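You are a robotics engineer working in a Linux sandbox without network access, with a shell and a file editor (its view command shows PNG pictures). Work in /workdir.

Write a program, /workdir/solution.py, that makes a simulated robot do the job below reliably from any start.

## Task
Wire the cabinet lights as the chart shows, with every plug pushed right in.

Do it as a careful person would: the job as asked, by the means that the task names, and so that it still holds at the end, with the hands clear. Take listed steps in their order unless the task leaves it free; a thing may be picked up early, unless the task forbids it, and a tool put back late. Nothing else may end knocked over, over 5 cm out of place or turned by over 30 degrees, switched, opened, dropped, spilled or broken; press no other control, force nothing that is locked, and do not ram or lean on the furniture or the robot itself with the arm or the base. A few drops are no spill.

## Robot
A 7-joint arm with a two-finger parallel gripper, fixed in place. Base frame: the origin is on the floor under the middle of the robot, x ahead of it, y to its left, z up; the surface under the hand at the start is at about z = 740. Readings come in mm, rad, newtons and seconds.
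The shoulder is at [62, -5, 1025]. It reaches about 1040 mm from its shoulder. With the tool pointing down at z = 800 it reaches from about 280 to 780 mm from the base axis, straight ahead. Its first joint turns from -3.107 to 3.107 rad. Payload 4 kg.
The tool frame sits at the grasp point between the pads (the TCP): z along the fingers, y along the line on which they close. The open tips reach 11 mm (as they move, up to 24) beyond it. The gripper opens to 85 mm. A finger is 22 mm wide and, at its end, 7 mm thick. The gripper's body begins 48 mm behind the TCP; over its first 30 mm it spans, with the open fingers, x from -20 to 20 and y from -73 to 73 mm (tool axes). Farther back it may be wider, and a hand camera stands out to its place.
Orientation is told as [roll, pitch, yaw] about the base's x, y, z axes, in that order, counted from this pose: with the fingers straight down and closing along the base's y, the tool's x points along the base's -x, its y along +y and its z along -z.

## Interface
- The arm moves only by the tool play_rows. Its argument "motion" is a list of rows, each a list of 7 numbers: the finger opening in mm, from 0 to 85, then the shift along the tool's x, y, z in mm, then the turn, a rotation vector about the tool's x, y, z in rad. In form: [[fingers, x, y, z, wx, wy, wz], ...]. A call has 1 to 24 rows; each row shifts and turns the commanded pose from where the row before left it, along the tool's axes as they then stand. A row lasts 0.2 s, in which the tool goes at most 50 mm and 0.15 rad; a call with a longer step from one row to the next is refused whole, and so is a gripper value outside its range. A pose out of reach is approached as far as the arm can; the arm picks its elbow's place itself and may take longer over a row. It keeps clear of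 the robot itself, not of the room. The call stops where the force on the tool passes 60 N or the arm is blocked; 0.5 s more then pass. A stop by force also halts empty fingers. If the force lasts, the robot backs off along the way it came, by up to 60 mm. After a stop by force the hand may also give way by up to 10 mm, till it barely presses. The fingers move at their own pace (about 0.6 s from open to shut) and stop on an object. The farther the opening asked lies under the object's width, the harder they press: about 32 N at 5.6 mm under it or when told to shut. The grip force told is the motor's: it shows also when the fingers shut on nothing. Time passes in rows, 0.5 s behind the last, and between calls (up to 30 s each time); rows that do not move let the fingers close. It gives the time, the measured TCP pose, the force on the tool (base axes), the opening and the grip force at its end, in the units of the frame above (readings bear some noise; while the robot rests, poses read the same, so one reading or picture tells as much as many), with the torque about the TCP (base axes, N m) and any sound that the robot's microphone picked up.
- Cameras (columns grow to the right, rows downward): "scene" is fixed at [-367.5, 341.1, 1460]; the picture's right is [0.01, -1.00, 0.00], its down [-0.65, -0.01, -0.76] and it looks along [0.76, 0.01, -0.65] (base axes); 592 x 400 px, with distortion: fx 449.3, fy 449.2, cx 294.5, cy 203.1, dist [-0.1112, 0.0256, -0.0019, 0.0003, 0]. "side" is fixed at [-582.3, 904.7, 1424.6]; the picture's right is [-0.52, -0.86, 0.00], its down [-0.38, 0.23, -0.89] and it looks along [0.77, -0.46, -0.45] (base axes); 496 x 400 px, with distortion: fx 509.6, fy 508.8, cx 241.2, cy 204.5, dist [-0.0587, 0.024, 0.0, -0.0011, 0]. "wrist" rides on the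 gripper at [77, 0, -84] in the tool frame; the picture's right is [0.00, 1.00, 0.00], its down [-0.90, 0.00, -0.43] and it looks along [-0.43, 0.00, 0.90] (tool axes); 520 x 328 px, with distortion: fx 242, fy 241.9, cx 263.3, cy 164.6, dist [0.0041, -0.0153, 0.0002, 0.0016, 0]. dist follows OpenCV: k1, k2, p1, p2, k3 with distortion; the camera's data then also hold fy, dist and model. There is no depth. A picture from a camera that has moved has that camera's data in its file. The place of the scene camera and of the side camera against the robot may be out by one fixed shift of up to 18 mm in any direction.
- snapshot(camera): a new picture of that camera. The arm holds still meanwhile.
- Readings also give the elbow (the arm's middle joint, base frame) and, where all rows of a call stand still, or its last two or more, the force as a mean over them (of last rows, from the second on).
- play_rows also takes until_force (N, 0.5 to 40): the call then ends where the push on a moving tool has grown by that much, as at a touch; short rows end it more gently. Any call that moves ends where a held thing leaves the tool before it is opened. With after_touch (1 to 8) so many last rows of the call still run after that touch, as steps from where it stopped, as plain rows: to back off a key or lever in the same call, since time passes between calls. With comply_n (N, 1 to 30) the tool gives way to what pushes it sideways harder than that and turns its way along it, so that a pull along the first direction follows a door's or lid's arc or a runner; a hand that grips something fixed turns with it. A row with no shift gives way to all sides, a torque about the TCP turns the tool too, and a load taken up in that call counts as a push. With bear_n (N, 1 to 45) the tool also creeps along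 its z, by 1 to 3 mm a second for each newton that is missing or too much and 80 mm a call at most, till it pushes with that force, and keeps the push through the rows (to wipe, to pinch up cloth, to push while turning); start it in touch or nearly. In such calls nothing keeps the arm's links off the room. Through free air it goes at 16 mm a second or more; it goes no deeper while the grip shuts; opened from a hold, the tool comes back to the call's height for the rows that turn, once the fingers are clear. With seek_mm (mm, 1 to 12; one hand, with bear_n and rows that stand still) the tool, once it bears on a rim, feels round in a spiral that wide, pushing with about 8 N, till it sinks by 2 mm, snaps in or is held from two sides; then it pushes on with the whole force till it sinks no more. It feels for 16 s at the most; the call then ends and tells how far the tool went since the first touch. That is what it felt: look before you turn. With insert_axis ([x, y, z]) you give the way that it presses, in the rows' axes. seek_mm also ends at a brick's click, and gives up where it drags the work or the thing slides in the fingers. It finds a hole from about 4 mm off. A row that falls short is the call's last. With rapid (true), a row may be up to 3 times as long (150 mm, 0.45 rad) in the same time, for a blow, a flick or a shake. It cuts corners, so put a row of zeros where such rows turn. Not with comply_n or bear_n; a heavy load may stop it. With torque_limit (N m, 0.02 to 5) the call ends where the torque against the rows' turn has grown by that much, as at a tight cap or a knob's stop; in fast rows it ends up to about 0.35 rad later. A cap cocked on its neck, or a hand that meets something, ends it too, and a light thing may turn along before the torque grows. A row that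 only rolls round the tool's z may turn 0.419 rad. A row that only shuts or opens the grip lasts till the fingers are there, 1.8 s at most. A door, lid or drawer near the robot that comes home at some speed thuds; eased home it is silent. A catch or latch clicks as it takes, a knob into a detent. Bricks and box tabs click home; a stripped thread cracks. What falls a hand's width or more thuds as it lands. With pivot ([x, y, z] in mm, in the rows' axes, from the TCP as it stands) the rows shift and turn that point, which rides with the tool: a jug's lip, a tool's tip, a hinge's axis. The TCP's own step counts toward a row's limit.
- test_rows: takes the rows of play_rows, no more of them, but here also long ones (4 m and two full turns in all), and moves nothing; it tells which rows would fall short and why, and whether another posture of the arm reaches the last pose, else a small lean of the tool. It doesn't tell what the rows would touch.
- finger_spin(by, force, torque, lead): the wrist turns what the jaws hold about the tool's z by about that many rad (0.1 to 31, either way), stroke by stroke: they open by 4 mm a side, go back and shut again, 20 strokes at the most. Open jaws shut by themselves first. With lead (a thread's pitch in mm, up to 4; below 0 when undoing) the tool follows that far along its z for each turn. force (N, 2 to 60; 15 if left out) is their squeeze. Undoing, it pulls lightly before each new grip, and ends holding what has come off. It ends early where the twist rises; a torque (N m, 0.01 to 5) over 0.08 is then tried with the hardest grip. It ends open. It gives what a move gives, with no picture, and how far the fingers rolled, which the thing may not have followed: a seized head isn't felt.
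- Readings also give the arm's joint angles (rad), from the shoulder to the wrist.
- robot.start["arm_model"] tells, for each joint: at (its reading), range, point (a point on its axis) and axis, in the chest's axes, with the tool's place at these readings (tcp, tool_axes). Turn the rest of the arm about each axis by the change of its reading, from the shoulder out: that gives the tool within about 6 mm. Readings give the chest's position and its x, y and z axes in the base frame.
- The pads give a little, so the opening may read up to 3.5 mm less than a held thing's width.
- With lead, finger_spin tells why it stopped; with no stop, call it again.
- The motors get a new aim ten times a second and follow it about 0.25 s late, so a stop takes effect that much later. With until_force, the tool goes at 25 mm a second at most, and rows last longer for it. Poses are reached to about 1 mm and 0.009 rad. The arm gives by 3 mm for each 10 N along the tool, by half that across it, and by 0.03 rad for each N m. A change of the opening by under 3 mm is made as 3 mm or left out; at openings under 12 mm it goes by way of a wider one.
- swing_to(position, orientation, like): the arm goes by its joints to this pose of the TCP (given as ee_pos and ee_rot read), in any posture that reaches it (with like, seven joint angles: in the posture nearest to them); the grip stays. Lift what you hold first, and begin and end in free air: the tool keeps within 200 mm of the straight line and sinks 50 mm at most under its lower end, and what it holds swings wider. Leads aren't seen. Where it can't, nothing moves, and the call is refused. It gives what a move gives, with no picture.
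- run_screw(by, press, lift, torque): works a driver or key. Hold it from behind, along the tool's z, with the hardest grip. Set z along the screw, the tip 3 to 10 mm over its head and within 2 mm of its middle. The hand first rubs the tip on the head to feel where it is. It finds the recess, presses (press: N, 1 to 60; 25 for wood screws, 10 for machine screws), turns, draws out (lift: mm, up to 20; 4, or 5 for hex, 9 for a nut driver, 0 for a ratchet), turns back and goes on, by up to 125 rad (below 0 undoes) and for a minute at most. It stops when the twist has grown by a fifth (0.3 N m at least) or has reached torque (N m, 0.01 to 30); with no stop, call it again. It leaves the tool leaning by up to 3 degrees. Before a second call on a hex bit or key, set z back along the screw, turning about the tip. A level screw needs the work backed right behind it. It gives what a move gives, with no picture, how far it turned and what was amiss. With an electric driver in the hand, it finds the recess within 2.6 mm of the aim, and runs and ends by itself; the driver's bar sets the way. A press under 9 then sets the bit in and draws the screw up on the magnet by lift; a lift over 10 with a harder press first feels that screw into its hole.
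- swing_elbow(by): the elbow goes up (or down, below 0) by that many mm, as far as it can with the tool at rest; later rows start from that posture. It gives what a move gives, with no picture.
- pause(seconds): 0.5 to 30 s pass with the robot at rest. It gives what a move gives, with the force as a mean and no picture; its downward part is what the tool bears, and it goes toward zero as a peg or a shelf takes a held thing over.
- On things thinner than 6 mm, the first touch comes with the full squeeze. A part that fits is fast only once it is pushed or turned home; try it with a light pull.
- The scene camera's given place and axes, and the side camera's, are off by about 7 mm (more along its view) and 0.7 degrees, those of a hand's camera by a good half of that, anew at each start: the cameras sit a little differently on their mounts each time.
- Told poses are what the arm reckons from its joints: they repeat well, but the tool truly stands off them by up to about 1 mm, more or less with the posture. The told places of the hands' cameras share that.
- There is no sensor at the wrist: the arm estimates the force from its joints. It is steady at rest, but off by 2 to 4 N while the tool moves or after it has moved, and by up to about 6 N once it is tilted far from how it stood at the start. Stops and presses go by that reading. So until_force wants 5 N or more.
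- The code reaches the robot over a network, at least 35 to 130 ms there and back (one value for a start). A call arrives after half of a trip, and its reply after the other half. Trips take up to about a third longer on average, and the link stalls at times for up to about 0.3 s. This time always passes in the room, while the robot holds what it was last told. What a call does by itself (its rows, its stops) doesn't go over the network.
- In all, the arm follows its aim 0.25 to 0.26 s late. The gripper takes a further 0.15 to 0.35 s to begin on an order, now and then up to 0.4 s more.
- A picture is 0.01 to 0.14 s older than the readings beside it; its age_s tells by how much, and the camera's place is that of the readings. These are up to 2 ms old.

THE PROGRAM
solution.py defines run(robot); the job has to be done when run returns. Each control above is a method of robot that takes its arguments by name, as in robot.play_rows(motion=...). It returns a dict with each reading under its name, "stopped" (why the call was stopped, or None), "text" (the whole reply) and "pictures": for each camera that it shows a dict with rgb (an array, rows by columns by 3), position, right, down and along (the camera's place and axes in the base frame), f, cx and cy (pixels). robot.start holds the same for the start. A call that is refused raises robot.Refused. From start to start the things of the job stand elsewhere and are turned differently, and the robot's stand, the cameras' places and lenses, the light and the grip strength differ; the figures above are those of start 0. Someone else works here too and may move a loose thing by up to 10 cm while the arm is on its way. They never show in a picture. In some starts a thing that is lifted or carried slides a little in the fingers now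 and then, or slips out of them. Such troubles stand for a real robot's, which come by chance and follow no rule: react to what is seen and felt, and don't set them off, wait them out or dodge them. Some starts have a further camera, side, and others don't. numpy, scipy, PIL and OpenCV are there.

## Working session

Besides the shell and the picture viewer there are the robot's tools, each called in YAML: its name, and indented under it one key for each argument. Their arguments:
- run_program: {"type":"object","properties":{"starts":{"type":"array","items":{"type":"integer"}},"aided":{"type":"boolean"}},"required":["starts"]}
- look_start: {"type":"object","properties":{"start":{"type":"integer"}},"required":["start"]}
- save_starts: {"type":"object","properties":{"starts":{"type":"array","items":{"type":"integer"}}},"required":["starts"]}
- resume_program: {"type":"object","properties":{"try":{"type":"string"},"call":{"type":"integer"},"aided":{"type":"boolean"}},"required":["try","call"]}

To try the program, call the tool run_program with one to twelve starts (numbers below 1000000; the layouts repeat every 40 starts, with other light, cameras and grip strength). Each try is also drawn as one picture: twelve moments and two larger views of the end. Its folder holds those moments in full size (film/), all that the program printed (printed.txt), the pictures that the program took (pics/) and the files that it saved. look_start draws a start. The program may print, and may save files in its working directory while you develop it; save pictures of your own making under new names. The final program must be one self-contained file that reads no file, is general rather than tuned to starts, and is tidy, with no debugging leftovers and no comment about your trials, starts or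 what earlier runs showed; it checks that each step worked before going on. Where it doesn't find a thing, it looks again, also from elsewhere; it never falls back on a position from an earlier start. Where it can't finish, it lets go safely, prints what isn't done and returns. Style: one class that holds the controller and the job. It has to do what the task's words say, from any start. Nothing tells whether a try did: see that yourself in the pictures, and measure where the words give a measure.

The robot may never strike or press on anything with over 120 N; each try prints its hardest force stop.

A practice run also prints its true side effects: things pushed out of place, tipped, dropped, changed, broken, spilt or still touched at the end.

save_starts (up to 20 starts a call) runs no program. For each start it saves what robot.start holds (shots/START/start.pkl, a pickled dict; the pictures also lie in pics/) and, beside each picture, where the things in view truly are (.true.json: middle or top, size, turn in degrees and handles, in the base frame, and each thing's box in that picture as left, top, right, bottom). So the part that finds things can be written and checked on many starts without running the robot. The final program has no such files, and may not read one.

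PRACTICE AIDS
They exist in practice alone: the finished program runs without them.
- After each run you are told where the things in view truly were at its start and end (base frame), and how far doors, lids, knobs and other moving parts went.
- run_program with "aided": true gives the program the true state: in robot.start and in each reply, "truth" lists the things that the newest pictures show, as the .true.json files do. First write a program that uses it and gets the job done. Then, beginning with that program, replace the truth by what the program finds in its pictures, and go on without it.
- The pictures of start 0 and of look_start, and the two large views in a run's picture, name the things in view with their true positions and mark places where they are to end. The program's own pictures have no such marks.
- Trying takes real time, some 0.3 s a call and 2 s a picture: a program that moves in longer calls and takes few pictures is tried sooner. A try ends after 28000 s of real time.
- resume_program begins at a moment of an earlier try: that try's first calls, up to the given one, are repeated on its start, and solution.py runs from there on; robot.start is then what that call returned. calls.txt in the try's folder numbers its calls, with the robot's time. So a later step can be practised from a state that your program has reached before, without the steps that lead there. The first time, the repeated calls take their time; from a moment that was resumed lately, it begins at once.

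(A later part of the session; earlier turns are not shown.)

View /workdir/runs/035_start1719/film.png

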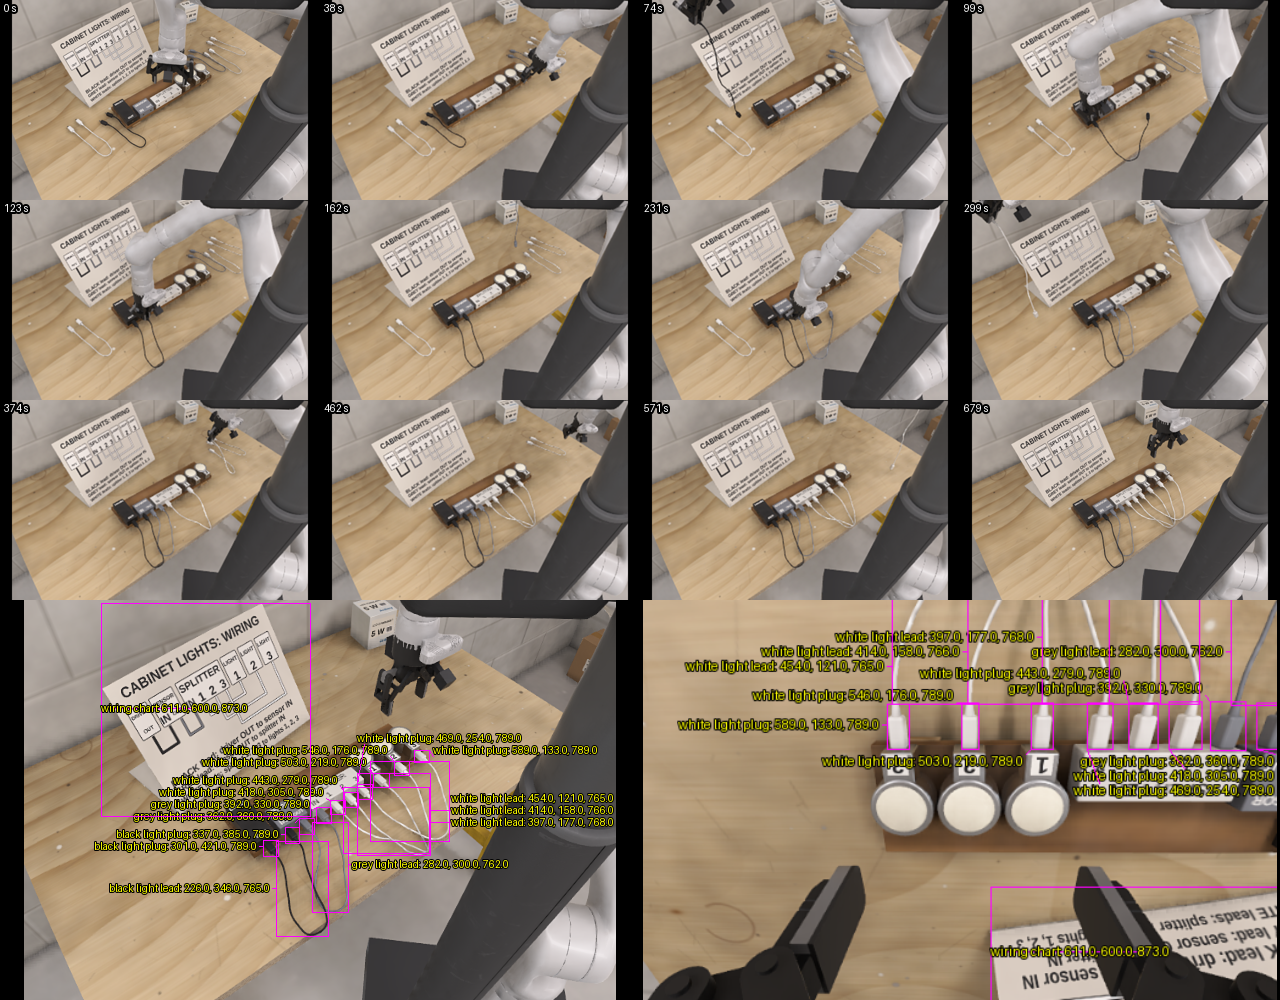

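```bash
cd /workdir && sed -n 330,760p solution.py
```

```text
                origin = (np.array([xs[column], ys[row], 0.0]) - 55 * self.way(heading)
                          - 205 * self.way(heading - np.pi / 2))
                best = (float(score.max()), origin, heading)
        return best

    def splitter_colour(self, picture):
        top = self.from_board(self.grid(range(122, 245), range(5, 40), [UNIT_TOP]))
        seen = self.sample(picture, top, self.free_view(picture)) > 0.99
        return np.median(self.sample(picture, top)[seen], 0) + 8

    def find_board(self):
        """Finds the board roughly with the fixed cameras, then from above with the wrist's."""
        headings = np.radians(np.arange(-90, 91, 3))
        pictures = self.robot.start["pictures"]
        fixed = [name for name in pictures if name != "wrist"]
        for azimuth in (None, -0.6, 0.0, 0.6, 1.2):
            if azimuth is not None:
                self.swing(400 * self.way(azimuth) + 1120 * UP, (azimuth, 0, 0))
                pictures = {name: self.look(name) for name in fixed + ["wrist"]}
            score = 0
            for name in sorted(pictures, key=lambda name: name == "wrist"):
                if score < 0.6:
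                    match = self.match_board(pictures[name], (300, 0), 600, headings, 4.0)
                    if match[0] > score:
                        score, self.origin, self.heading = match
            if score < 0.45:
                continue
            lean = (self.heading, 0, 0)
            if not any(self.swing(self.from_board([s, -50, 1090]), lean) for s in (205, 100, 300)):
                continue
            self.move(self.from_board([205, -10, 1000]), lean, WIDE)
            near = self.heading + np.radians(np.arange(-6, 6.1, 0.75))
            picture = self.look()
            score, self.origin, self.heading = self.match_board(
                picture, self.from_board([205, 55, 0]), 100, near, 2.0)
            if score > 0.55:
                self.white = self.splitter_colour(picture)
                return
        raise self.Unfinished("the board with the lights was not found")

    def find_hole(self, picture, s, span, free):
        """The pixel of the socket's hole near s, or None where it doesn't show."""
        cell = 0.25
        steps = np.arange(-span - 5, span + 5 + cell / 2, cell)
        points = self.from_board(self.grid(s + steps, [0.0], SOCKET_Z + steps))
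        light = np.log(self.sample(picture, points).mean(-1) + 8)
        y, x = np.mgrid[-20:21, -20:21] * cell
        radius, sector = np.hypot(x, y), np.floor(np.arctan2(y, x) / (np.pi / 3)) % 6
        rim = (radius > 3.1) & (radius < 4.0)

        def mean(mask):
            return cv2.filter2D(light, -1, (mask / mask.sum()).astype(np.float32))

        middle = mean(radius < 2.6)
        weakest = np.min([mean(rim & (sector == k)) for k in range(6)], 0) - middle
        response = cv2.GaussianBlur(mean(rim) - middle, (0, 0), 1.5)
        weakest[:20], weakest[-20:], weakest[:, :20], weakest[:, -20:] = -1, -1, -1, -1
        row, column = np.unravel_index(weakest.argmax(), weakest.shape)
        window = np.s_[row - 6:row + 7, column - 6:column + 7]
        around = points[row - 18:row + 19, column - 18:column + 19]
        if weakest.max() < 0.12 or self.sample(picture, around, free).min() < 0.99:
            return None
        weight = np.maximum(response[window] - 0.8 * response[window].max(), 0)
        centre = (points[window] * weight[..., None]).sum((0, 1)) / weight.sum()
        return self.project(picture, centre)

    def fit_sockets(self, pictures, span):
        """Fits the board's pose and the wrist camera's mounting error to the holes seen."""
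        sightings = []
        for picture in pictures:
            true = self.corrected(picture, self.mount_error)
            free = self.free_view(true)
            for s in SOCKETS.values():
                sight = self.to_board(true["position"]) - (s, 0, SOCKET_Z)
                if -sight[1] > 0.45 * np.linalg.norm(sight) and np.linalg.norm(sight) < 260:
                    pixel = self.find_hole(true, s, span, free)
                    if pixel is not None:
                        sightings.append((picture, s, pixel))

        def misses(x):
            self.origin, self.heading = np.array([x[0], x[1], 0.0]), x[2]
            off = [self.project(self.corrected(picture, x[3:]), self.from_board([s, 0, SOCKET_Z]))
                   - pixel for picture, s, pixel in sightings]
            return np.concatenate([np.ravel(off), x[3:6] / 8, x[6:] / 0.015])

        start = np.r_[self.origin[:2], self.heading, self.mount_error]
        if len(sightings) < 12:
            return 0
        fit = least_squares(misses, start, loss="soft_l1", x_scale="jac")
        off = np.linalg.norm(misses(fit.x)[:-6].reshape(-1, 2), axis=1)
        self.mount_error = fit.x[3:]
        return int((off < 3).sum())

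    def measure_board(self):
        """Looks at the sockets from several sides, which also calibrates the wrist camera."""
        views = [(25, -45, 105, 0.0, 0.25), (50, -40, 105, -0.8, 0.2), (183, -45, 115, 0.0, -0.1),
                 (219, -45, 100, 0.0, 0.25), (350, -40, 105, 0.8, 0.2), (378, -45, 105, 0.0, 0.25)]
        pictures = []
        for shift in (0, 25):
            self.mount_error = np.zeros(6)
            for s, d, height, turn, pitch in views:
                if self.move(self.from_board([s + shift, d, TABLE + height]),
                             (self.heading + turn, pitch, 0)):
                    pictures.append(self.look())
            if self.fit_sockets(pictures, 10) and self.fit_sockets(pictures, 3) >= 16:
                return
        raise self.Unfinished("the sockets were not found")

    # ------------------------------------------------------- finding the leads

    def obstacles(self):
        """Boxes round the board, its units and the plugs that are in."""
        return BOARD_BOXES + [(SOCKETS[name] - 8, SOCKETS[name] + 8, -41, 0, 41, 58)
                              for name in self.plugged]

    def shadow(self, picture, boxes):
        """1 where these boxes cover the picture."""
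        covered = np.zeros(picture["rgb"].shape[:2], np.uint8)
        for s0, s1, d0, d1, z0, z1 in boxes:
            corners = [(s, d, TABLE + z) for s in (s0, s1) for d in (d0, d1) for z in (z0, z1)]
            s = np.linspace(0, 1, 9)[:, None, None]
            points = self.from_board(corners)
            pixels = self.project(picture, points[:4] * s + points[4:] * (1 - s)).reshape(-1, 2)
            pixels = pixels[pixels[:, 0] != -999]
            if len(pixels) > 2:
                cv2.fillConvexPoly(covered, cv2.convexHull(pixels.astype(np.int32)), 1)
        return covered

    def bench_map(self, picture, level=PLUG_Z):
        """The bench from above at the plugs' height, in 1 mm cells of the base frame.

        'dark' is near 1 on black leads, 'pale' on grey and white ones, and both are near 0 on
        wood. 'light' is the log brightness against the wood's, 'white' tells white plugs from
        grey ones, and 'seen' tells where the bench shows at all.
        """
        height = picture["position"][2] - level
        centre = picture["position"] + picture["along"] * height
        span = min(1.45 * height, 430)
        xs, ys = (np.arange(round(c - span), c + span) for c in centre[:2])
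        points = self.grid(xs, ys, [level])
        boxes = self.obstacles() if level == PLUG_Z else BOARD_BOXES
        clear = self.free_view(picture, 1.5) & (1 - self.shadow(picture, boxes))
        seen = self.sample(picture, points, clear) > 0.99
        seen &= np.linalg.norm(points - picture["position"], axis=-1) < 2.1 * height
        seen &= self.to_board(points)[..., 1] > BENCH_EDGE + 2
        if seen.sum() < 1000:
            raise self.Mishap("the bench is out of the camera's view")
        rgb = self.sample(picture, points) + 8
        warm, light = np.log(rgb[..., 0] / rgb[..., 2]), np.log(rgb.mean(-1))
        wood = seen & (warm > np.percentile(warm[seen], 85) - 0.15)
        weight = (wood & (warm < np.median(warm[wood]) + 0.15)).astype(np.float32)

        def local(values):
            return ((cv2.blur(values * weight, (71, 71)) + 0.02 * np.median(values[wood]))
                    / (cv2.blur(weight, (71, 71)) + 0.02))

        light, cold = light - local(light), local(warm) - warm
        dark = (np.clip((-light - 0.22) / 0.22, 0, 1)
                * np.clip((cold - 0.35 * light - 0.12) / 0.12, 0, 1))
        pale = np.clip((cold - 0.03) / 0.25, 0, 1) * np.clip((light + 0.5) / 0.2, 0, 1)
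        white = light + (np.log(rgb / self.white) @ (4.4, 0.3, -3.7)).astype(np.float32)
        return {"corner": np.array([xs[0], ys[0]]), "camera": picture["position"], "level": level,
                "dark": dark * seen, "pale": pale * seen, "light": light, "white": white,
                "seen": seen.astype(np.float32)}

    @staticmethod
    def at(bench, layer, points):
        """A layer of the bench map at points of the base frame."""
        cells = (np.asarray(points)[..., :2] - bench["corner"]).astype(np.float32)
        flat = cells.reshape(1, -1, 2)
        values = cv2.remap(bench[layer], flat[..., 0], flat[..., 1], cv2.INTER_LINEAR)
        return values.reshape(cells.shape[:-1])

    @staticmethod
    def layer(colour):
        return "dark" if colour == "black" else "pale"

    @staticmethod
    def plug_outline(along, across, smear=(0.0, 0.0), with_barrel=False):
        """Distance outside a plug's outline; smear is how far its top seems shifted."""
        half, x = (PLUG_FRONT - PLUG_BACK) / 2, along - (PLUG_FRONT + PLUG_BACK) / 2
        normal = np.array([-smear[1], smear[0]]) / (np.hypot(*smear) + 1e-6)
        body = np.maximum(np.maximum(abs(x) - half - 0.9 * abs(smear[0]),
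                                     abs(across) - 7 - 0.9 * abs(smear[1])),
                          abs(x * normal[0] + across * normal[1])
                          - half * abs(normal[0]) - 7 * abs(normal[1]))
        radius = np.interp(along, [PLUG_TAIL - 1, PLUG_TAIL, PLUG_BACK], [2.0, 2.8, 4.0])
        cord = np.maximum(abs(across) - radius * np.hypot(1, smear[1] / 7), along)
        barrel = np.maximum(abs(across) - 2.4 * np.hypot(1, smear[1] / 7),
                            abs(along - PLUG_FRONT) - (PLUG_TIP - PLUG_FRONT))
        return np.min([body, cord, barrel if with_barrel else body], 0)

    def fit_plug(self, bench, layer, x, y, heading):
        """Fits a plug's outline to a layer of the bench map, from a first guess."""
        along, across = np.mgrid[-32:29, -17:18].astype(float)
        first = np.array([x, y, bench["level"]])
        points = (first + along[..., None] * self.way(heading)
                  + across[..., None] * self.way(heading + np.pi / 2))
        cover, seen = self.at(bench, layer, points), self.at(bench, "seen", points) > 0.99
        sight = first - bench["camera"]
        slant, blur = 7 * sight / -sight[2], 0.35 + np.linalg.norm(sight) / 600

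        def model(pose):
            ways = np.array([self.way(pose[2]), self.way(pose[2] + np.pi / 2)])
            local = (points - (pose[0], pose[1], first[2])) @ ways.T
            outside = self.plug_outline(local[..., 0], local[..., 1], ways @ slant, layer == "pale")
            return local, outside, expit(-outside / blur) - cover

        fit = least_squares(lambda pose: model(pose)[2][seen], (x, y, heading), loss="soft_l1",
                            x_scale=(1, 1, 0.05), f_scale=0.3, max_nfev=12, ftol=1e-3)
        local, outside, misfit = model(fit.x)
        along, across = local[..., 0], local[..., 1]
        core = (outside < -2.5) & (along > PLUG_BACK) & (along < PLUG_FRONT)
        rim = (outside > 1.5) & (outside < 4.5) & seen & (along > PLUG_TAIL)
        parts = [rim & (along > PLUG_BACK) & (across > 0), rim & (along > PLUG_BACK) & (across < 0),
                 rim & (along < PLUG_BACK), rim & (along > PLUG_FRONT)]
        tail = (outside < -0.7) & (along < PLUG_BACK - 4) & (along > PLUG_TAIL) & seen
        if not core.any() or seen[core].mean() < 0.85 or min(map(np.sum, parts + [tail])) < 10:
            return None
        at, heading = np.array([fit.x[0], fit.x[1], first[2]]), fit.x[2]
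        bends = np.arange(-2.2, 2.21, 0.1)
        rays = np.array([self.way(heading + bend) for bend in bends])
        behind = at + PLUG_TAIL * self.way(heading) - np.arange(4, 20)[:, None, None] * rays
        cord = (self.at(bench, layer, behind) + 0.5 * (1 - self.at(bench, "seen", behind))).mean(0)
        cord *= np.interp(abs(bends), (1, 2.2), (1, 0.5))
        wood = 1 - np.maximum(cover, 0.7 * (self.at(bench, "dark", points)
                                            + self.at(bench, "pale", points)))
        score = (cover[core & seen].mean() ** 2 * np.mean([wood[part].mean() for part in parts])
                 * (0.5 + 0.5 * cover[tail].mean()) * min(1, 0.5 + cord.max()))
        white = np.median(self.at(bench, "white", points[core & seen] + slant * (1, 1, 0)))
        return {"at": at, "heading": heading, "score": score,
                "misfit": np.mean(misfit[seen & (outside < 4.5)] ** 2),
                "colour": "black" if layer == "dark" else "white" if white > WHITE_PLUG else "grey"}

    def find_plugs(self, bench, expected):
        """The plugs that lie on the bench in this map, some of which may be expected there."""
        y, x = np.mgrid[-17:18, -17:18] * 2.0
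        headings, kernels = np.radians(np.arange(0, 360, 10)), []
        for heading in headings:
            along = x * np.cos(heading) + y * np.sin(heading)
            outside = self.plug_outline(along, y * np.cos(heading) - x * np.sin(heading))
            inside = (outside < 0) & (along > -28)
            rim = (outside > 3) & (outside < 8) & (along > -28)
            kernels.append((inside / inside.sum() - rim / rim.sum()).astype(np.float32))
        found = [self.fit_plug(bench, self.layer(plug["colour"]), *plug["at"][:2], plug["heading"])
                 for plug in expected if self.at(bench, "seen", plug["at"]) > 0.99]
        for layer in ("dark", "pale"):
            cover = cv2.resize(bench[layer], None, fx=0.5, fy=0.5, interpolation=cv2.INTER_AREA)
            responses = [cv2.filter2D(cover, -1, kernel) for kernel in kernels]
            best, which = np.max(responses, 0), np.argmax(responses, 0)
            rows, columns = np.nonzero((best > 0.42) & (best == cv2.dilate(best, np.ones((7, 7)))))
            for i in np.argsort(-best[rows, columns])[:16]:
                x, y = bench["corner"] + (2 * columns[i] + 0.5, 2 * rows[i] + 0.5)
                heading = headings[which[rows[i], columns[i]]]
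                found += [self.fit_plug(bench, layer, x, y, heading + turn) for turn in (0, np.pi)]
        plugs = []
        for plug in sorted(filter(None, found), key=lambda fit: 3 * fit["misfit"] - fit["score"]):
            if plug["score"] > FAINT_SCORE and all(self.apart(plug, other) > 12 for other in plugs):
                plugs.append(plug)
        return plugs

    def find_cords(self, bench, colour):
        """Straight stretches of cord of a colour, scored by the free bench on both sides."""
        layer = self.layer(colour)
        cover, taken = bench[layer], bench["dark"] + bench["pale"] + 1 - bench["seen"]
        y, x = np.mgrid[-22:23, -22:23]
        headings, responses = np.radians(np.arange(0, 180, 10)), []
        for heading in headings:
            along = abs(x * np.cos(heading) + y * np.sin(heading))
            across = abs(y * np.cos(heading) - x * np.sin(heading))
            cord, sides = (along < 13) & (across < 1.2), (along < 13) & (across > 5) & (across < 17)
            on = cv2.filter2D(cover, -1, (cord / cord.sum()).astype(np.float32))
            beside = cv2.filter2D(taken, -1, (sides / sides.sum()).astype(np.float32))
            responses.append((on > 0.6) * (on - 3 * beside))
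        best, which = np.max(responses, 0), np.argmax(responses, 0)
        rows, columns = np.nonzero((best > 0.3) & (best == cv2.dilate(best, np.ones((13, 13)))))
        cords = []
        for row, column in zip(rows, columns):
            at = np.r_[bench["corner"] + (column, row), PLUG_Z]
            heading = headings[which[row, column]]
            stretch = at + np.outer(range(-10, 11, 2), self.way(heading))
            light = np.median(self.at(bench, "light", stretch))
            at += (at - bench["camera"]) * 5 / (bench["camera"][2] - PLUG_Z)
            if CORD_LIGHT[colour][0] < light < CORD_LIGHT[colour][1]:
                cords.append({"at": at, "heading": heading, "score": min(best[row, column], 1)})
        return cords

    def survey(self, colour, least=PLUG_SCORE, expected=()):
        """Maps the bench under the hand; gives the plugs of a colour that lie there."""
        bench = self.bench_map(self.look())
        found = self.find_plugs(bench, [*self.loose, *expected])
        plugs = [plug for plug in found if plug["score"] > PLUG_SCORE]

        def outdated(plug):
            ends = plug["at"] + np.outer([-28, 0, 24], self.way(plug["heading"]))
            return (self.at(bench, "seen", ends).min() > 0.99
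                    or any(self.apart(plug, new) < 14 for new in plugs))

        self.loose = [plug for plug in self.loose if not outdated(plug)] + plugs
        self.benches = [bench] + self.benches[:7]
        return [plug for plug in found if plug["colour"] == colour and plug["score"] > least]

    def survey_at(self, target, height, colour, least=PLUG_SCORE):
        self.travel(*self.view_pose(np.array(target), height, self.heading), WIDE)
        return self.survey(colour, least)

    def clutter(self, points):
        """How much of these points is taken up, by the newest map that shows each."""
        taken = np.full(points.shape[:-1], 0.1)
        for bench in self.benches[::-1]:
            seen = self.at(bench, "seen", points) > 0.99
            taken[seen] = (self.at(bench, "dark", points) + self.at(bench, "pale", points))[seen]
        return taken.mean()

    # -------------------------------------------------------- choosing a grip

    def hand_points(self, opening):
        """Points on the outside of the fingers and the camera, in the tool frame."""
        heights = np.r_[0:48:3.5, 50:111:6]
        knots = [0, 7, 42, 47, 55, 65, 75, 90, 110]
        deep = np.interp(heights, knots, [11, 11, 12, 14, 14, 20, 20, 20, 20])
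        wide = np.interp(heights, knots, np.array([7, 13.5, 13.5, 26, 29, 37, 46, 63, 73])
                         + opening * np.array([0.5, 0.5, 0.5, 0.5, 0.6, 0.5, 0.37, 0, 0]))
        points = [(a * x, b * y, TIPS - h) for h, x, y in zip(heights, deep, wide)
                  for a in (-1, 0, 1) for b in np.linspace(-1, 1, 9)]
        points += [(x, y, TIPS - 106) for x in (65, 85, 105) for y in range(-45, 46, 15)]
        return np.array(points)

    def clearance(self, points, plugs):
        """The least distance of points from the board and from plugs, coming from above."""
        def distance(local, low, high):
            return np.linalg.norm(local - np.clip(local, low, high), axis=1).min()

        local = self.to_board(points)
        gaps = [distance(local, np.array([s0, d0, 0]), np.array([s1, d1, TABLE + top]))
                for s0, s1, d0, d1, _, top in self.obstacles()]
        for plug in plugs:
            axes = np.array([self.way(plug["heading"]), self.way(plug["heading"] + np.pi / 2), UP])
            gaps.append(2 + distance((points - plug["at"]) @ axes.T, np.array([-19, -7, -99]),
                                     np.array([21, 7, 7])))
        return min(gaps)

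    def can_plug(self, pitch):
        """Whether the tool can push a plug into the lead's sockets at this pitch."""
        poses = self.from_board([(SOCKETS[name], d, SOCKET_Z + 20)
                                 for name in self.sockets for d in (-40, -15)])
        axes = self.attitude((self.heading, pitch, 0))
        return -0.3 < pitch < 0.37 and all(self.in_reach(tcp, axes) for tcp in poses)

    def in_strip(self, point):
        s, d, _ = self.to_board(point)
        return d < -25 and 0 < s < 560

    def loops_end(self):
        """The s up to which the loops of the leads that are in may lie."""
        return max([SOCKETS[name] + 90 for name in self.plugged], default=-np.inf)

    def plan_grip(self, thing):
        """The most upright grip on a plug or a stretch of cord that is clear and in reach."""
        at, is_plug, heading = thing["at"], "colour" in thing, thing["heading"]
        way, across = self.way(heading), self.way(heading + np.pi / 2)
        failures = sum(np.linalg.norm(place - at) < 20 for place in self.awkward)
        if failures > 2 or is_plug and self.clearance(at + np.outer([PLUG_TIP, -28], way), []) < 1:
            return None
        backward = (abs(self.wrist_turn(at, heading)) > 2.7 if is_plug
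                    else np.cos(heading - self.outward(at)) < 0)
        others = [plug for plug in self.loose if self.apart(plug, thing) > 12]
        rolls = (0, -0.1, 0.1, -0.2, 0.2, -0.3, 0.3) if is_plug else (0,)
        leans = sorted(product(np.arange(-0.3, 0.61, 0.1).round(1), rolls),
                       key=lambda lean: abs(lean[0]) + 3.5 * abs(lean[1]) + 0.3 * (lean[0] < 0))
        for pitch, roll in leans:
            lean = np.array([heading + np.pi * backward, pitch, roll])
            axes = self.attitude(lean)
            for opening in (30, 23) if is_plug else (16,):
                sunk = 11 * abs(np.sin(pitch)) + (opening / 2 + 7) * abs(np.sin(roll))
                tips = at - is_plug * GRIP_BACK * way
                tips[2] = TABLE + (max(3, 1.5 + sunk) if is_plug else 0.5 + sunk)
                tcp = tips - TIPS * axes[:, 2]
                if not (self.in_reach(tcp, axes) and self.in_reach(tcp + 95 * UP, axes)):
                    break
                gap = self.clearance(tcp + self.hand_points(opening) @ axes.T, others)
                if gap < 4:
                    continue
                ready = is_plug and not backward and abs(roll) < 0.15 and self.can_plug(pitch)
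                under = np.array([tips + a * way + b * across for a in range(-12, 13, 2)
                                  for b in (-20, -17, -14, -11, 11, 14, 17, 20)])
                cost = (abs(pitch) + 3.5 * abs(roll) + (not ready) + 2 * (1 - thing["score"])
                        + 2 / gap + 0.2 * (opening == 23) + 3 * self.clutter(under)
                        + 2 * failures - 0.6 * self.in_strip(at))
                return {"thing": thing, "tcp": tcp, "lean": lean, "opening": opening, "cost": cost,
                        "ready": ready, "backward": is_plug and backward, "again": failures > 0}
        return None

    def best_grip(self, things):
        return min(filter(None, map(self.plan_grip, things)), key=lambda grip: grip["cost"],
                   default=None)

    def tail_of(self, plug):
        """The stretch of cord right behind a plug."""
        return {"at": plug["at"] - 40 * self.way(plug["heading"]), "heading": plug["heading"],
                "score": plug["score"], "plug": plug}

    def cord_grip(self, colour, near=None):
        """A grip on a loose lead's cord in the newest map, best a little behind a plug."""
        plugs = [plug["at"] for plug in self.loose if plug["colour"] == colour]
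        grips = []
        for cord in self.find_cords(self.benches[0], colour):
            s, d, _ = self.to_board(cord["at"])
            apart = min([np.linalg.norm(cord["at"] - at) for at in plugs], default=200)
            among_loops = colour == "white" and d < 0 and 60 < s < self.loops_end()
            if apart > 45 and not among_loops and (near is None or self.apart(cord, near) < 60):
                grip = self.plan_grip(cord)
                if grip:
                    grips.append(dict(grip, cost=grip["cost"] + apart / 150))
        return min(grips, key=lambda grip: grip["cost"], default=None)

    # ---------------------------------------------------------- taking a lead

    def grasp(self, grip):
        """Goes down on a plug or cord and shuts the fingers on it."""
        thing = grip["thing"]
        self.awkward.append(thing["at"])
        if not self.move(grip["tcp"] + 66 * UP, grip["lean"], grip["opening"], step=4):
            raise self.Mishap("the hand didn't get over the lead")
        self.move(grip["tcp"], grip["lean"], step=5, until_force=TOUCH)
        if self.tcp[2] > grip["tcp"][2] + 3.5:
            raise self.Mishap("the fingers met something on the way down")
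        self.shut(grip, thing["at"])
        self.awkward.pop()
        self.loose = [plug for plug in self.loose if plug is not thing]
```

```bash
cd /workdir && sed -n 760,1171p solution.py
```

```text
    def shut(self, grip, at):
        """Shuts the fingers and notes where the thing lies in them.

        A plug that is too wide at a second grip as well is taken to stand on an edge.
        """
        self.move(self.aim, opening=0)
        width, least, most = self.reply["opening"], EMPTY, 9
        if "colour" in grip["thing"]:
            least, most = 11, PLUG_DIAGONAL if grip["again"] else PLUG_WIDTH
        if not least < width < most:
            raise self.Mishap("the fingers didn't shut on the lead as expected")
        offset = self.axes.T @ (np.maximum(at, (-np.inf, -np.inf, TABLE + width / 2)) - self.tcp)
        self.held = dict(grip, taken=offset, offset=offset, pitch=grip["lean"][1], least=least)

    def take(self, grip, colour):
        """Looks again from just above, and takes the plug or cord as it then lies."""
        thing = grip["thing"]
        plug = thing.get("plug", thing)
        if not self.travel(grip["tcp"] + 75 * UP, grip["lean"], 56):
            grip = None
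        elif "colour" in plug:
            same = [new for new in self.survey(colour, FAINT_SCORE, [plug])
                    if self.apart(new, plug) < 20
                    and abs(np.sin(new["heading"] - plug["heading"])) < 0.4]
            grip = self.best_grip(same if plug is thing else map(self.tail_of, same))
        else:
            self.survey(colour)
            grip = self.cord_grip(colour, thing)
        if grip is None:
            self.awkward.append(thing["at"])
            raise self.Mishap("the lead can't be taken as it was seen")
        self.grasp(dict(grip, colour=colour))

    def strays_first(self, plugs):
        """The plugs that lie in the strip, where they are in the way; else all."""
        return [plug for plug in plugs if self.in_strip(plug["at"])] or plugs

    def choose_grip(self, colour, plugs):
        """The best grip on one of these plugs; if none is good, looks closer or tries the cord."""
        plugs = self.strays_first(plugs)
        grip = self.best_grip(plugs)

        def look_closer(plug):
            seen = self.survey_at(plug["at"] + 25 * self.way(self.heading), 220, colour)
            return self.best_grip([new for new in seen if self.apart(new, plug) < 90])

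        def take_cord(plug):
            self.survey_at(plug["at"] - 70 * self.way(plug["heading"]), 260, colour)
            return self.cord_grip(colour)

        for remedy in (look_closer, take_cord):
            for plug in plugs:
                if grip is None or grip["cost"] > 2.5:
                    grip = remedy(plug) or grip
        if grip is None or grip["cost"] > 3.5:
            grip = self.best_grip(map(self.tail_of, plugs)) or grip
        return grip

    def take_lead(self, colour):
        """Searches for a loose lead of a colour, and takes it by a plug or else by its cord."""
        traces, self.traces = self.traces, []
        for trace in traces:
            self.survey_at(trace, 260, colour)
        known = [plug for plug in self.loose if plug["colour"] == colour]
        if traces and all(np.linalg.norm(plug["at"] - traces[-1]) > 200 for plug in known):
            grip = self.cord_grip(colour)
            if grip:
                return self.take(grip, colour)
        while known:
            first = self.strays_first(known)
            best = self.best_grip(first)
            at = (best["thing"] if best else first[-1])["at"]
            known = [plug for plug in known if np.linalg.norm(plug["at"] - at) > 100]
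            plugs = self.survey_at(at + 40 * self.way(self.heading), 280, colour)
            grip = self.choose_grip(colour, plugs)
            if grip:
                return self.take(grip, colour)
        for by_cord, height in ((False, 300), (True, 260)):
            for spot in self.spots[:]:
                self.spots.append(self.spots.pop(0))
                plugs = self.survey_at(self.from_board([*spot, TABLE]), height, colour)
                grip = self.cord_grip(colour) if by_cord else self.choose_grip(colour, plugs)
                if grip:
                    return self.take(grip, colour)
        raise self.Unfinished(f"no {colour} lead that can be taken was found")

    def is_stranger(self, plug):
        """Whether a plug lay there before the lead was laid down, or lies beside its own twin."""
        def alike(other):
            return (other["colour"] == plug["colour"]
                    and np.cos(other["heading"] - plug["heading"]) > 0.95)

        return (any(alike(other) and self.apart(plug, other) < 15 for other in self.strangers)
                or any(alike(other) and 25 < self.apart(plug, other) < 58 for other in self.loose))

    def take_free_end(self, colour, socket):
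        """Takes the other plug of the lead that is in a socket, if it is plain which that is."""
        if not self.traces:
            return False
        anchor, plugs = self.from_board([SOCKETS[socket], -30, PLUG_Z]), []
        for shift in (0, -100, 90, -200):
            target = self.traces[-1] + shift * self.board_axes()[0]
            seen = self.survey_at(target, 240, colour, FAINT_SCORE)
            plugs = [old for old in plugs if all(self.apart(old, new) > 15 for new in seen)]
            plugs += [plug for plug in seen if not self.is_stranger(plug)
                      and np.linalg.norm(plug["at"] - anchor) < LEAD_LENGTH]
            best = max([plug["score"] for plug in plugs], default=0)
            if best > 0.75:
                break
        plugs = [plug for plug in plugs if plug["score"] > best - 0.15]
        grip = self.best_grip(plugs)
        if len(plugs) != 1 or grip is None or grip["cost"] > 3:
            return False
        self.take(grip, colour)
        return True

    # --------------------------------------------------------------- carrying

    def carry(self, goal, lean=None, step=25.0, **options):
        """Moves with a lead in the fingers."""
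        lean = self.lean if lean is None else lean
        for _ in range(3):
            arrived = self.move(goal, lean, step=step, **options)
            stopped = str(self.reply["stopped"])
            if "left the tool" in stopped:
                self.move(self.aim)
            if self.reply["opening"] < EMPTY:
                self.held = None
                self.traces.append(np.r_[self.tcp[:2], PLUG_Z])
                raise self.Mishap("the lead slipped out of the fingers")
            if self.reply["opening"] < self.held["least"]:
                raise self.Mishap("the plug slid out, and the fingers hold its cord")
            if arrived:
                return
            if "left the tool" not in stopped:
                break
        raise self.Mishap("the lead couldn't be carried on")

    def hanging_pose(self, point):
        """A pose in which the held lead hangs with its free end at a point, if in reach."""
        heading = self.outward(point)
        for pitch in np.arange(0.35, 0.91, 0.05):
            lean = np.array([heading, pitch, 0])
            tips = point + (55 - 35 * pitch) * self.way(heading) + LEAD_LENGTH * UP
            tcp = tips - 20 * self.attitude(lean)[:, 2]
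            if self.in_reach(tcp, self.attitude(lean)):
                break
        return tcp, lean

    def free_spot(self, s):
        """The clearest place in the strip to the right of s, for a plug to lie in."""
        y, x = np.mgrid[-50:51:2, -50:51:2]
        patch = np.stack([x, y, 0 * x], -1)[np.hypot(x, y) < 50]

        def cost(spot):
            point = self.from_board(spot)
            near = sum(np.linalg.norm(plug["at"] - point) < 130 for plug in self.loose)
            near += sum(np.linalg.norm(place - point) < 50 for place in self.awkward)
            return (10 * self.clutter(point + patch) + 0.5 * near + abs(spot[1] - STRIP) / 200
                    + abs(spot[0] - s - 240) / 500 + max(0, self.loops_end() + 20 - spot[0]) / 100
                    + max(0, np.linalg.norm(point - SHOULDER) - 720) / 100)

        return self.from_board(min(([s + along, STRIP + d, PLUG_Z]
                                    for along in range(140, 301, 20) for d in (0, 15)), key=cost))

    def lift_clear(self):
        """Lifts the held lead, drawing it away from the board, till it hangs free."""
        here = np.maximum(self.to_board(self.tcp)[:2], (-np.inf, STRIP))
        nearest = np.clip(here, BOARD_BOXES[0][0:4:2], BOARD_BOXES[0][1:4:2])
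        clear = nearest + (here - nearest) * max(1, 80 / (np.linalg.norm(here - nearest) + 0.1))
        front = np.array([540 if here[0] > 205 else -120, -20])
        for t in np.linspace(0, 1, 11):
            tcp, lean = self.hanging_pose(self.from_board([*clear + t * (front - clear), HANG_Z]))
            if self.in_reach(tcp, self.attitude(lean)):
                break
        self.carry(self.aim + 95 * UP, until_force=TUG)
        self.carry(tcp, lean, until_force=TUG)
        self.loose = [plug for plug in self.loose if plug["colour"] != self.held["colour"]
                      or self.apart(plug, self.held["thing"]) > 55]

    def lay_out(self, s):
        """Brings the hanging lead down at s in the strip, laying its free end in the open."""
        spot = self.free_spot(s)
        self.strangers, self.traces = self.loose[:], [spot]
        self.carry(*self.hanging_pose(np.r_[spot[:2], HANG_Z]), step=20)
        self.carry(*self.hanging_pose(spot + 5 * UP), step=7)
        self.carry(self.from_board([s, STRIP, TABLE + 115]), (self.heading, 0, 0))

    def past_loops(self, s):
        """The next s at which a plug can lie clear of the loops, as far as its lead allows."""
        anchors = [SOCKETS[name] + 280 for name in self.plugged & set(self.sockets)]
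        return max(s, min([self.loops_end(), *anchors]))

    def put_down(self):
        """Lays what is held on the bench in front of the board, and takes the hand clear."""
        if self.held is not None:
            s, d, _ = self.to_board(self.tcp)
            if (-80 < s < 500 or d < STRIP
                    or not self.in_reach(np.r_[self.tcp[:2], TRAVEL_Z], TOOL_DOWN)):
                s, d = self.past_loops(np.clip(s, -120, 560)), STRIP
            above = self.from_board([s, d, TRAVEL_Z])
            lean = (self.outward(above) + 3 if self.held["backward"] else self.heading, 0, 0)
            self.rise()
            self.move(above, lean, step=10, until_force=TOUCH)
            self.move([*self.aim[:2], TABLE + 34], step=10, until_force=TOUCH)
            self.traces.append(np.r_[self.tcp[:2], PLUG_Z])
            self.held = None
        self.move(self.aim, opening=max(self.opening, 24))
        self.rise()

    # ---------------------------------------------------------------- plugging

    def measure_hold(self):
        """Sees where the plug lies in the fingers, and which pitch of the tool makes it level."""
        picture = self.look()
        camera = self.axes.T @ (picture["position"] - self.tcp)
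        angles, across = np.arange(0.3, 0.95, 0.001), np.arange(-7, 7.01, 0.2)
        points = self.grid(camera[0] - (17 - camera[2]) * np.tan(angles), across, [17.0])
        colours = np.log(self.sample(picture, self.tcp + points @ self.axes.T) + 12)
        slopes = -7.6 * gaussian_filter1d(colours, 4, axis=1, order=1)
        x, z, pitch = np.meshgrid(np.arange(-18, 10, 0.25), np.arange(12, 31, 0.5),
                                  np.arange(-0.8, 0.81, 0.02), indexing="ij", sparse=True)
        taken, tilt = self.held["taken"], pitch - self.held["lean"][1]
        score = -(((x - taken[0]) / 8) ** 2 + ((z - taken[2] + 9 * abs(tilt)) / 3.5) ** 2
                  + (tilt / 0.6) ** 2 + 3 * abs(tilt))
        for name in HELD_EDGES if self.reply["opening"] < PLUG_WIDTH else ("barrel", "sleeve"):
            along, up, inner, outer = HELD_EDGES[name]
            slope = slopes[(abs(across) >= inner) & (abs(across) <= outer)].mean(0)
            edge = (np.maximum(slope.mean(1), 0) if name == "ridge"
                    else np.hypot(slope.mean(1), 3 * slope.std(1)))
            seen_at = np.arctan2(camera[0] - x + along * np.cos(pitch) + up * np.sin(pitch),
                                 z - camera[2] + along * np.sin(pitch) - up * np.cos(pitch))
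            score = score + 2 * np.interp(seen_at, angles, np.log(edge + 0.04))
        i, j, k = np.unravel_index(score.argmax(), score.shape)
        x, z, pitch = x.flat[i], z.flat[j], pitch.flat[k]
        self.held.update(offset=np.array([x, 0, z]), pitch=pitch)
        if not (self.can_plug(pitch) and -13 < x < 2.5 + 18 * min(pitch, 0) and z < 27):
            raise self.Mishap("the plug lies badly in the fingers")

    def socket_pose(self, socket, d, lift=0.0):
        """The pose that has the held plug level, with its middle at d on the socket's axis."""
        lean = (self.heading, self.held["pitch"], 0)
        offset = self.attitude(lean) @ (self.held["offset"] * (1, 0, 1))
        return self.from_board([SOCKETS[socket], d, SOCKET_Z + lift]) - offset, lean

    def push(self, socket, lift=0.0):
        """Pushes the held plug in; tells whether it snapped, and how far from home it seems.

        A plug snaps a little before it is right in, so one more push follows the snap.
        """
        snapped = False
        for force in PUSHES:
            seating = snapped
            loaded = self.move(*self.socket_pose(socket, 26, lift), step=2.6, until_force=force)
            snapped = snapped or "snap" in str(self.reply.get("heard"))
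            if loaded:
                self.move(self.tcp, step=10)
            off = (self.to_board(self.tcp + self.axes @ self.held["offset"])
                   - (SOCKETS[socket], -PLUG_FRONT, SOCKET_Z))
            if seating or off[1] < -6.5 or abs(off[2] - lift) > 4:
                break
        return snapped, np.linalg.norm(off)

    def let_go(self):
        self.held = None
        self.move(self.aim, opening=24)
        self.move(self.aim + 35 * UP, step=12)

    def insert(self, socket):
        """Brings the held plug to a socket and pushes it home."""
        before = self.from_board([SOCKETS[socket], STRIP - 4, SOCKET_Z + 27])
        upright = (self.heading, 0, 0)
        self.carry(before + 39 * UP, upright)
        for attempt, lift in enumerate((0, 0, -2.5, 2.5)):
            self.carry(before, upright, step=15)
            self.measure_hold()
            self.carry(*self.socket_pose(socket, -35, lift), step=12)
            snapped, off = self.push(socket, lift)
            if snapped or (attempt > 0 and off < 3.5) or self.reply["opening"] < 8:
                self.let_go()
                if not snapped and not self.press_home(socket):
                    self.traces.append(self.from_board([SOCKETS[socket], -50, PLUG_Z]))
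                    raise self.Mishap("the plug didn't stay in")
                self.plugged.add(socket)
                return
            self.carry(*self.socket_pose(socket, -35, lift), step=6)
        raise self.Mishap("the plug didn't find the socket")

    def plug_gap(self, bench, socket):
        """How far a socket's plug stands out from home; None if there is no plug."""
        layer = "dark" if socket in CHART[0] else "pale"
        d, across = np.mgrid[-52:-4:0.5, -13:13.1:0.5]
        points = self.from_board(np.stack([SOCKETS[socket] + across, d, 0 * d + SOCKET_Z], -1))
        cover, seen = self.at(bench, layer, points), self.at(bench, "seen", points) > 0.99
        sight = self.board_axes() @ (points[48, 26] - bench["camera"])
        smear = 7 * sight[1::-1] / -sight[2]
        gaps, misfits = np.arange(-2, 10, 0.25), []
        for gap in gaps:
            outside = self.plug_outline(d + HOME_SEEN + gap, across, smear)
            misfits.append(np.mean((expit(-outside / 0.6) - cover)[seen] ** 2))
        gap, body = gaps[np.argmin(misfits)], seen & (abs(d + 18) < 8) & (abs(across) < 5)
        return gap if body.sum() > 100 and cover[body].mean() > 0.7 else None

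    def looks_home(self, bench, socket):
        gap = self.plug_gap(bench, socket)
        return gap is not None and gap < 1.8

    def view_sockets(self, s):
        self.travel(self.from_board([s, 10, TABLE + 135]), (self.heading, 0, 0), WIDE)
        return self.bench_map(self.look(), SOCKET_Z)

    def grip_in_socket(self, socket):
        """Takes hold of a plug that is in a socket."""
        lean = np.array([self.heading, 0, 0])
        at = self.from_board([SOCKETS[socket], -PLUG_FRONT, SOCKET_Z])
        tcp = at - GRIP_BACK * self.way(self.heading) + (TIPS - 4) * UP
        if not (self.travel(tcp + 45 * UP, lean, 24)
                and self.move(tcp, lean, step=5, until_force=TOUCH)):
            raise self.Mishap("the fingers didn't get round the plug")
        self.shut({"thing": {"colour": None, "at": at}, "colour": None, "lean": lean,
                   "ready": True, "backward": False, "again": True}, at)

    def press_home(self, socket):
        """Grips a socket's plug anew and presses it in straight; False if no plug is there."""
        if self.plug_gap(self.view_sockets(SOCKETS[socket]), socket) is None:
            return False
        try:
            self.grip_in_socket(socket)
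            self.push(socket)
        except self.Mishap as mishap:
            print(f"{socket}: {mishap}")
        self.let_go()
        return True

    def unplug(self, socket):
        """Pulls a plug out of its socket and keeps it in the fingers."""
        self.grip_in_socket(socket)
        self.plugged.discard(socket)
        self.carry(*self.socket_pose(socket, -65), step=4)

    # ------------------------------------------------------------------ the job

    def advance(self, colour, first, second):
        """Does the next step in wiring a lead: one plug goes in, or is laid ready for that."""
        taken, socket = self.plugged & {first, second}, first
        if taken == {first} and self.take_free_end(colour, first):
            socket = second
            self.carry(self.aim + 70 * UP)
        else:
            if taken:
                self.awkward += self.traces
                self.unplug(*taken)
            else:
                self.take_lead(colour)
            if not self.held["backward"]:
                s = SOCKETS[first]
                self.lift_clear()
                self.lay_out(s if self.held["ready"] else self.past_loops(s))
        if self.held["ready"]:
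            self.insert(socket)
        else:
            self.put_down()

    def connect(self, colour, first, second):
        """Wires one lead between two sockets, trying again after a mishap."""
        self.sockets, self.traces, self.awkward = (first, second), [], []
        for _ in range(TRIES):
            if {first, second} <= self.plugged:
                return
            try:
                self.advance(colour, first, second)
            except self.Mishap as mishap:
                print(f"{colour} lead: {mishap}")
                self.put_down()
            except self.Unfinished as trouble:
                print(f"{colour} lead: {trouble}")
                return

    def inspect(self):
        """Looks along the row of plugs, and sees to those that don't look home."""
        names = list(SOCKETS)
        for group in (names[:3], names[3:7], names[7:]):
            bench = self.view_sockets(np.mean([SOCKETS[name] for name in group]))
            for name in self.plugged & set(group):
                if (not self.looks_home(bench, name)
                        and not self.looks_home(self.view_sockets(SOCKETS[name]), name)
                        and not self.press_home(name)):
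                    self.plugged.discard(name)

    def work(self):
        """Does the whole job, and tells what is left undone."""
        try:
            self.find_board()
            self.measure_board()
            for _ in range(ROUNDS):
                for line in CHART:
                    self.connect(*line)
                self.inspect()
                if len(self.plugged) == len(SOCKETS):
                    break
        except (self.Unfinished, self.Mishap, self.robot.Refused) as trouble:
            print(f"Stopped: {trouble}")
            self.put_down()
        self.rise(TABLE + 220)
        for colour, first, second in CHART:
            if not {first, second} <= self.plugged:
                print(f"Not done: {colour} lead from {first} to {second}")


def run(robot):
    LightWiring(robot).work()
```

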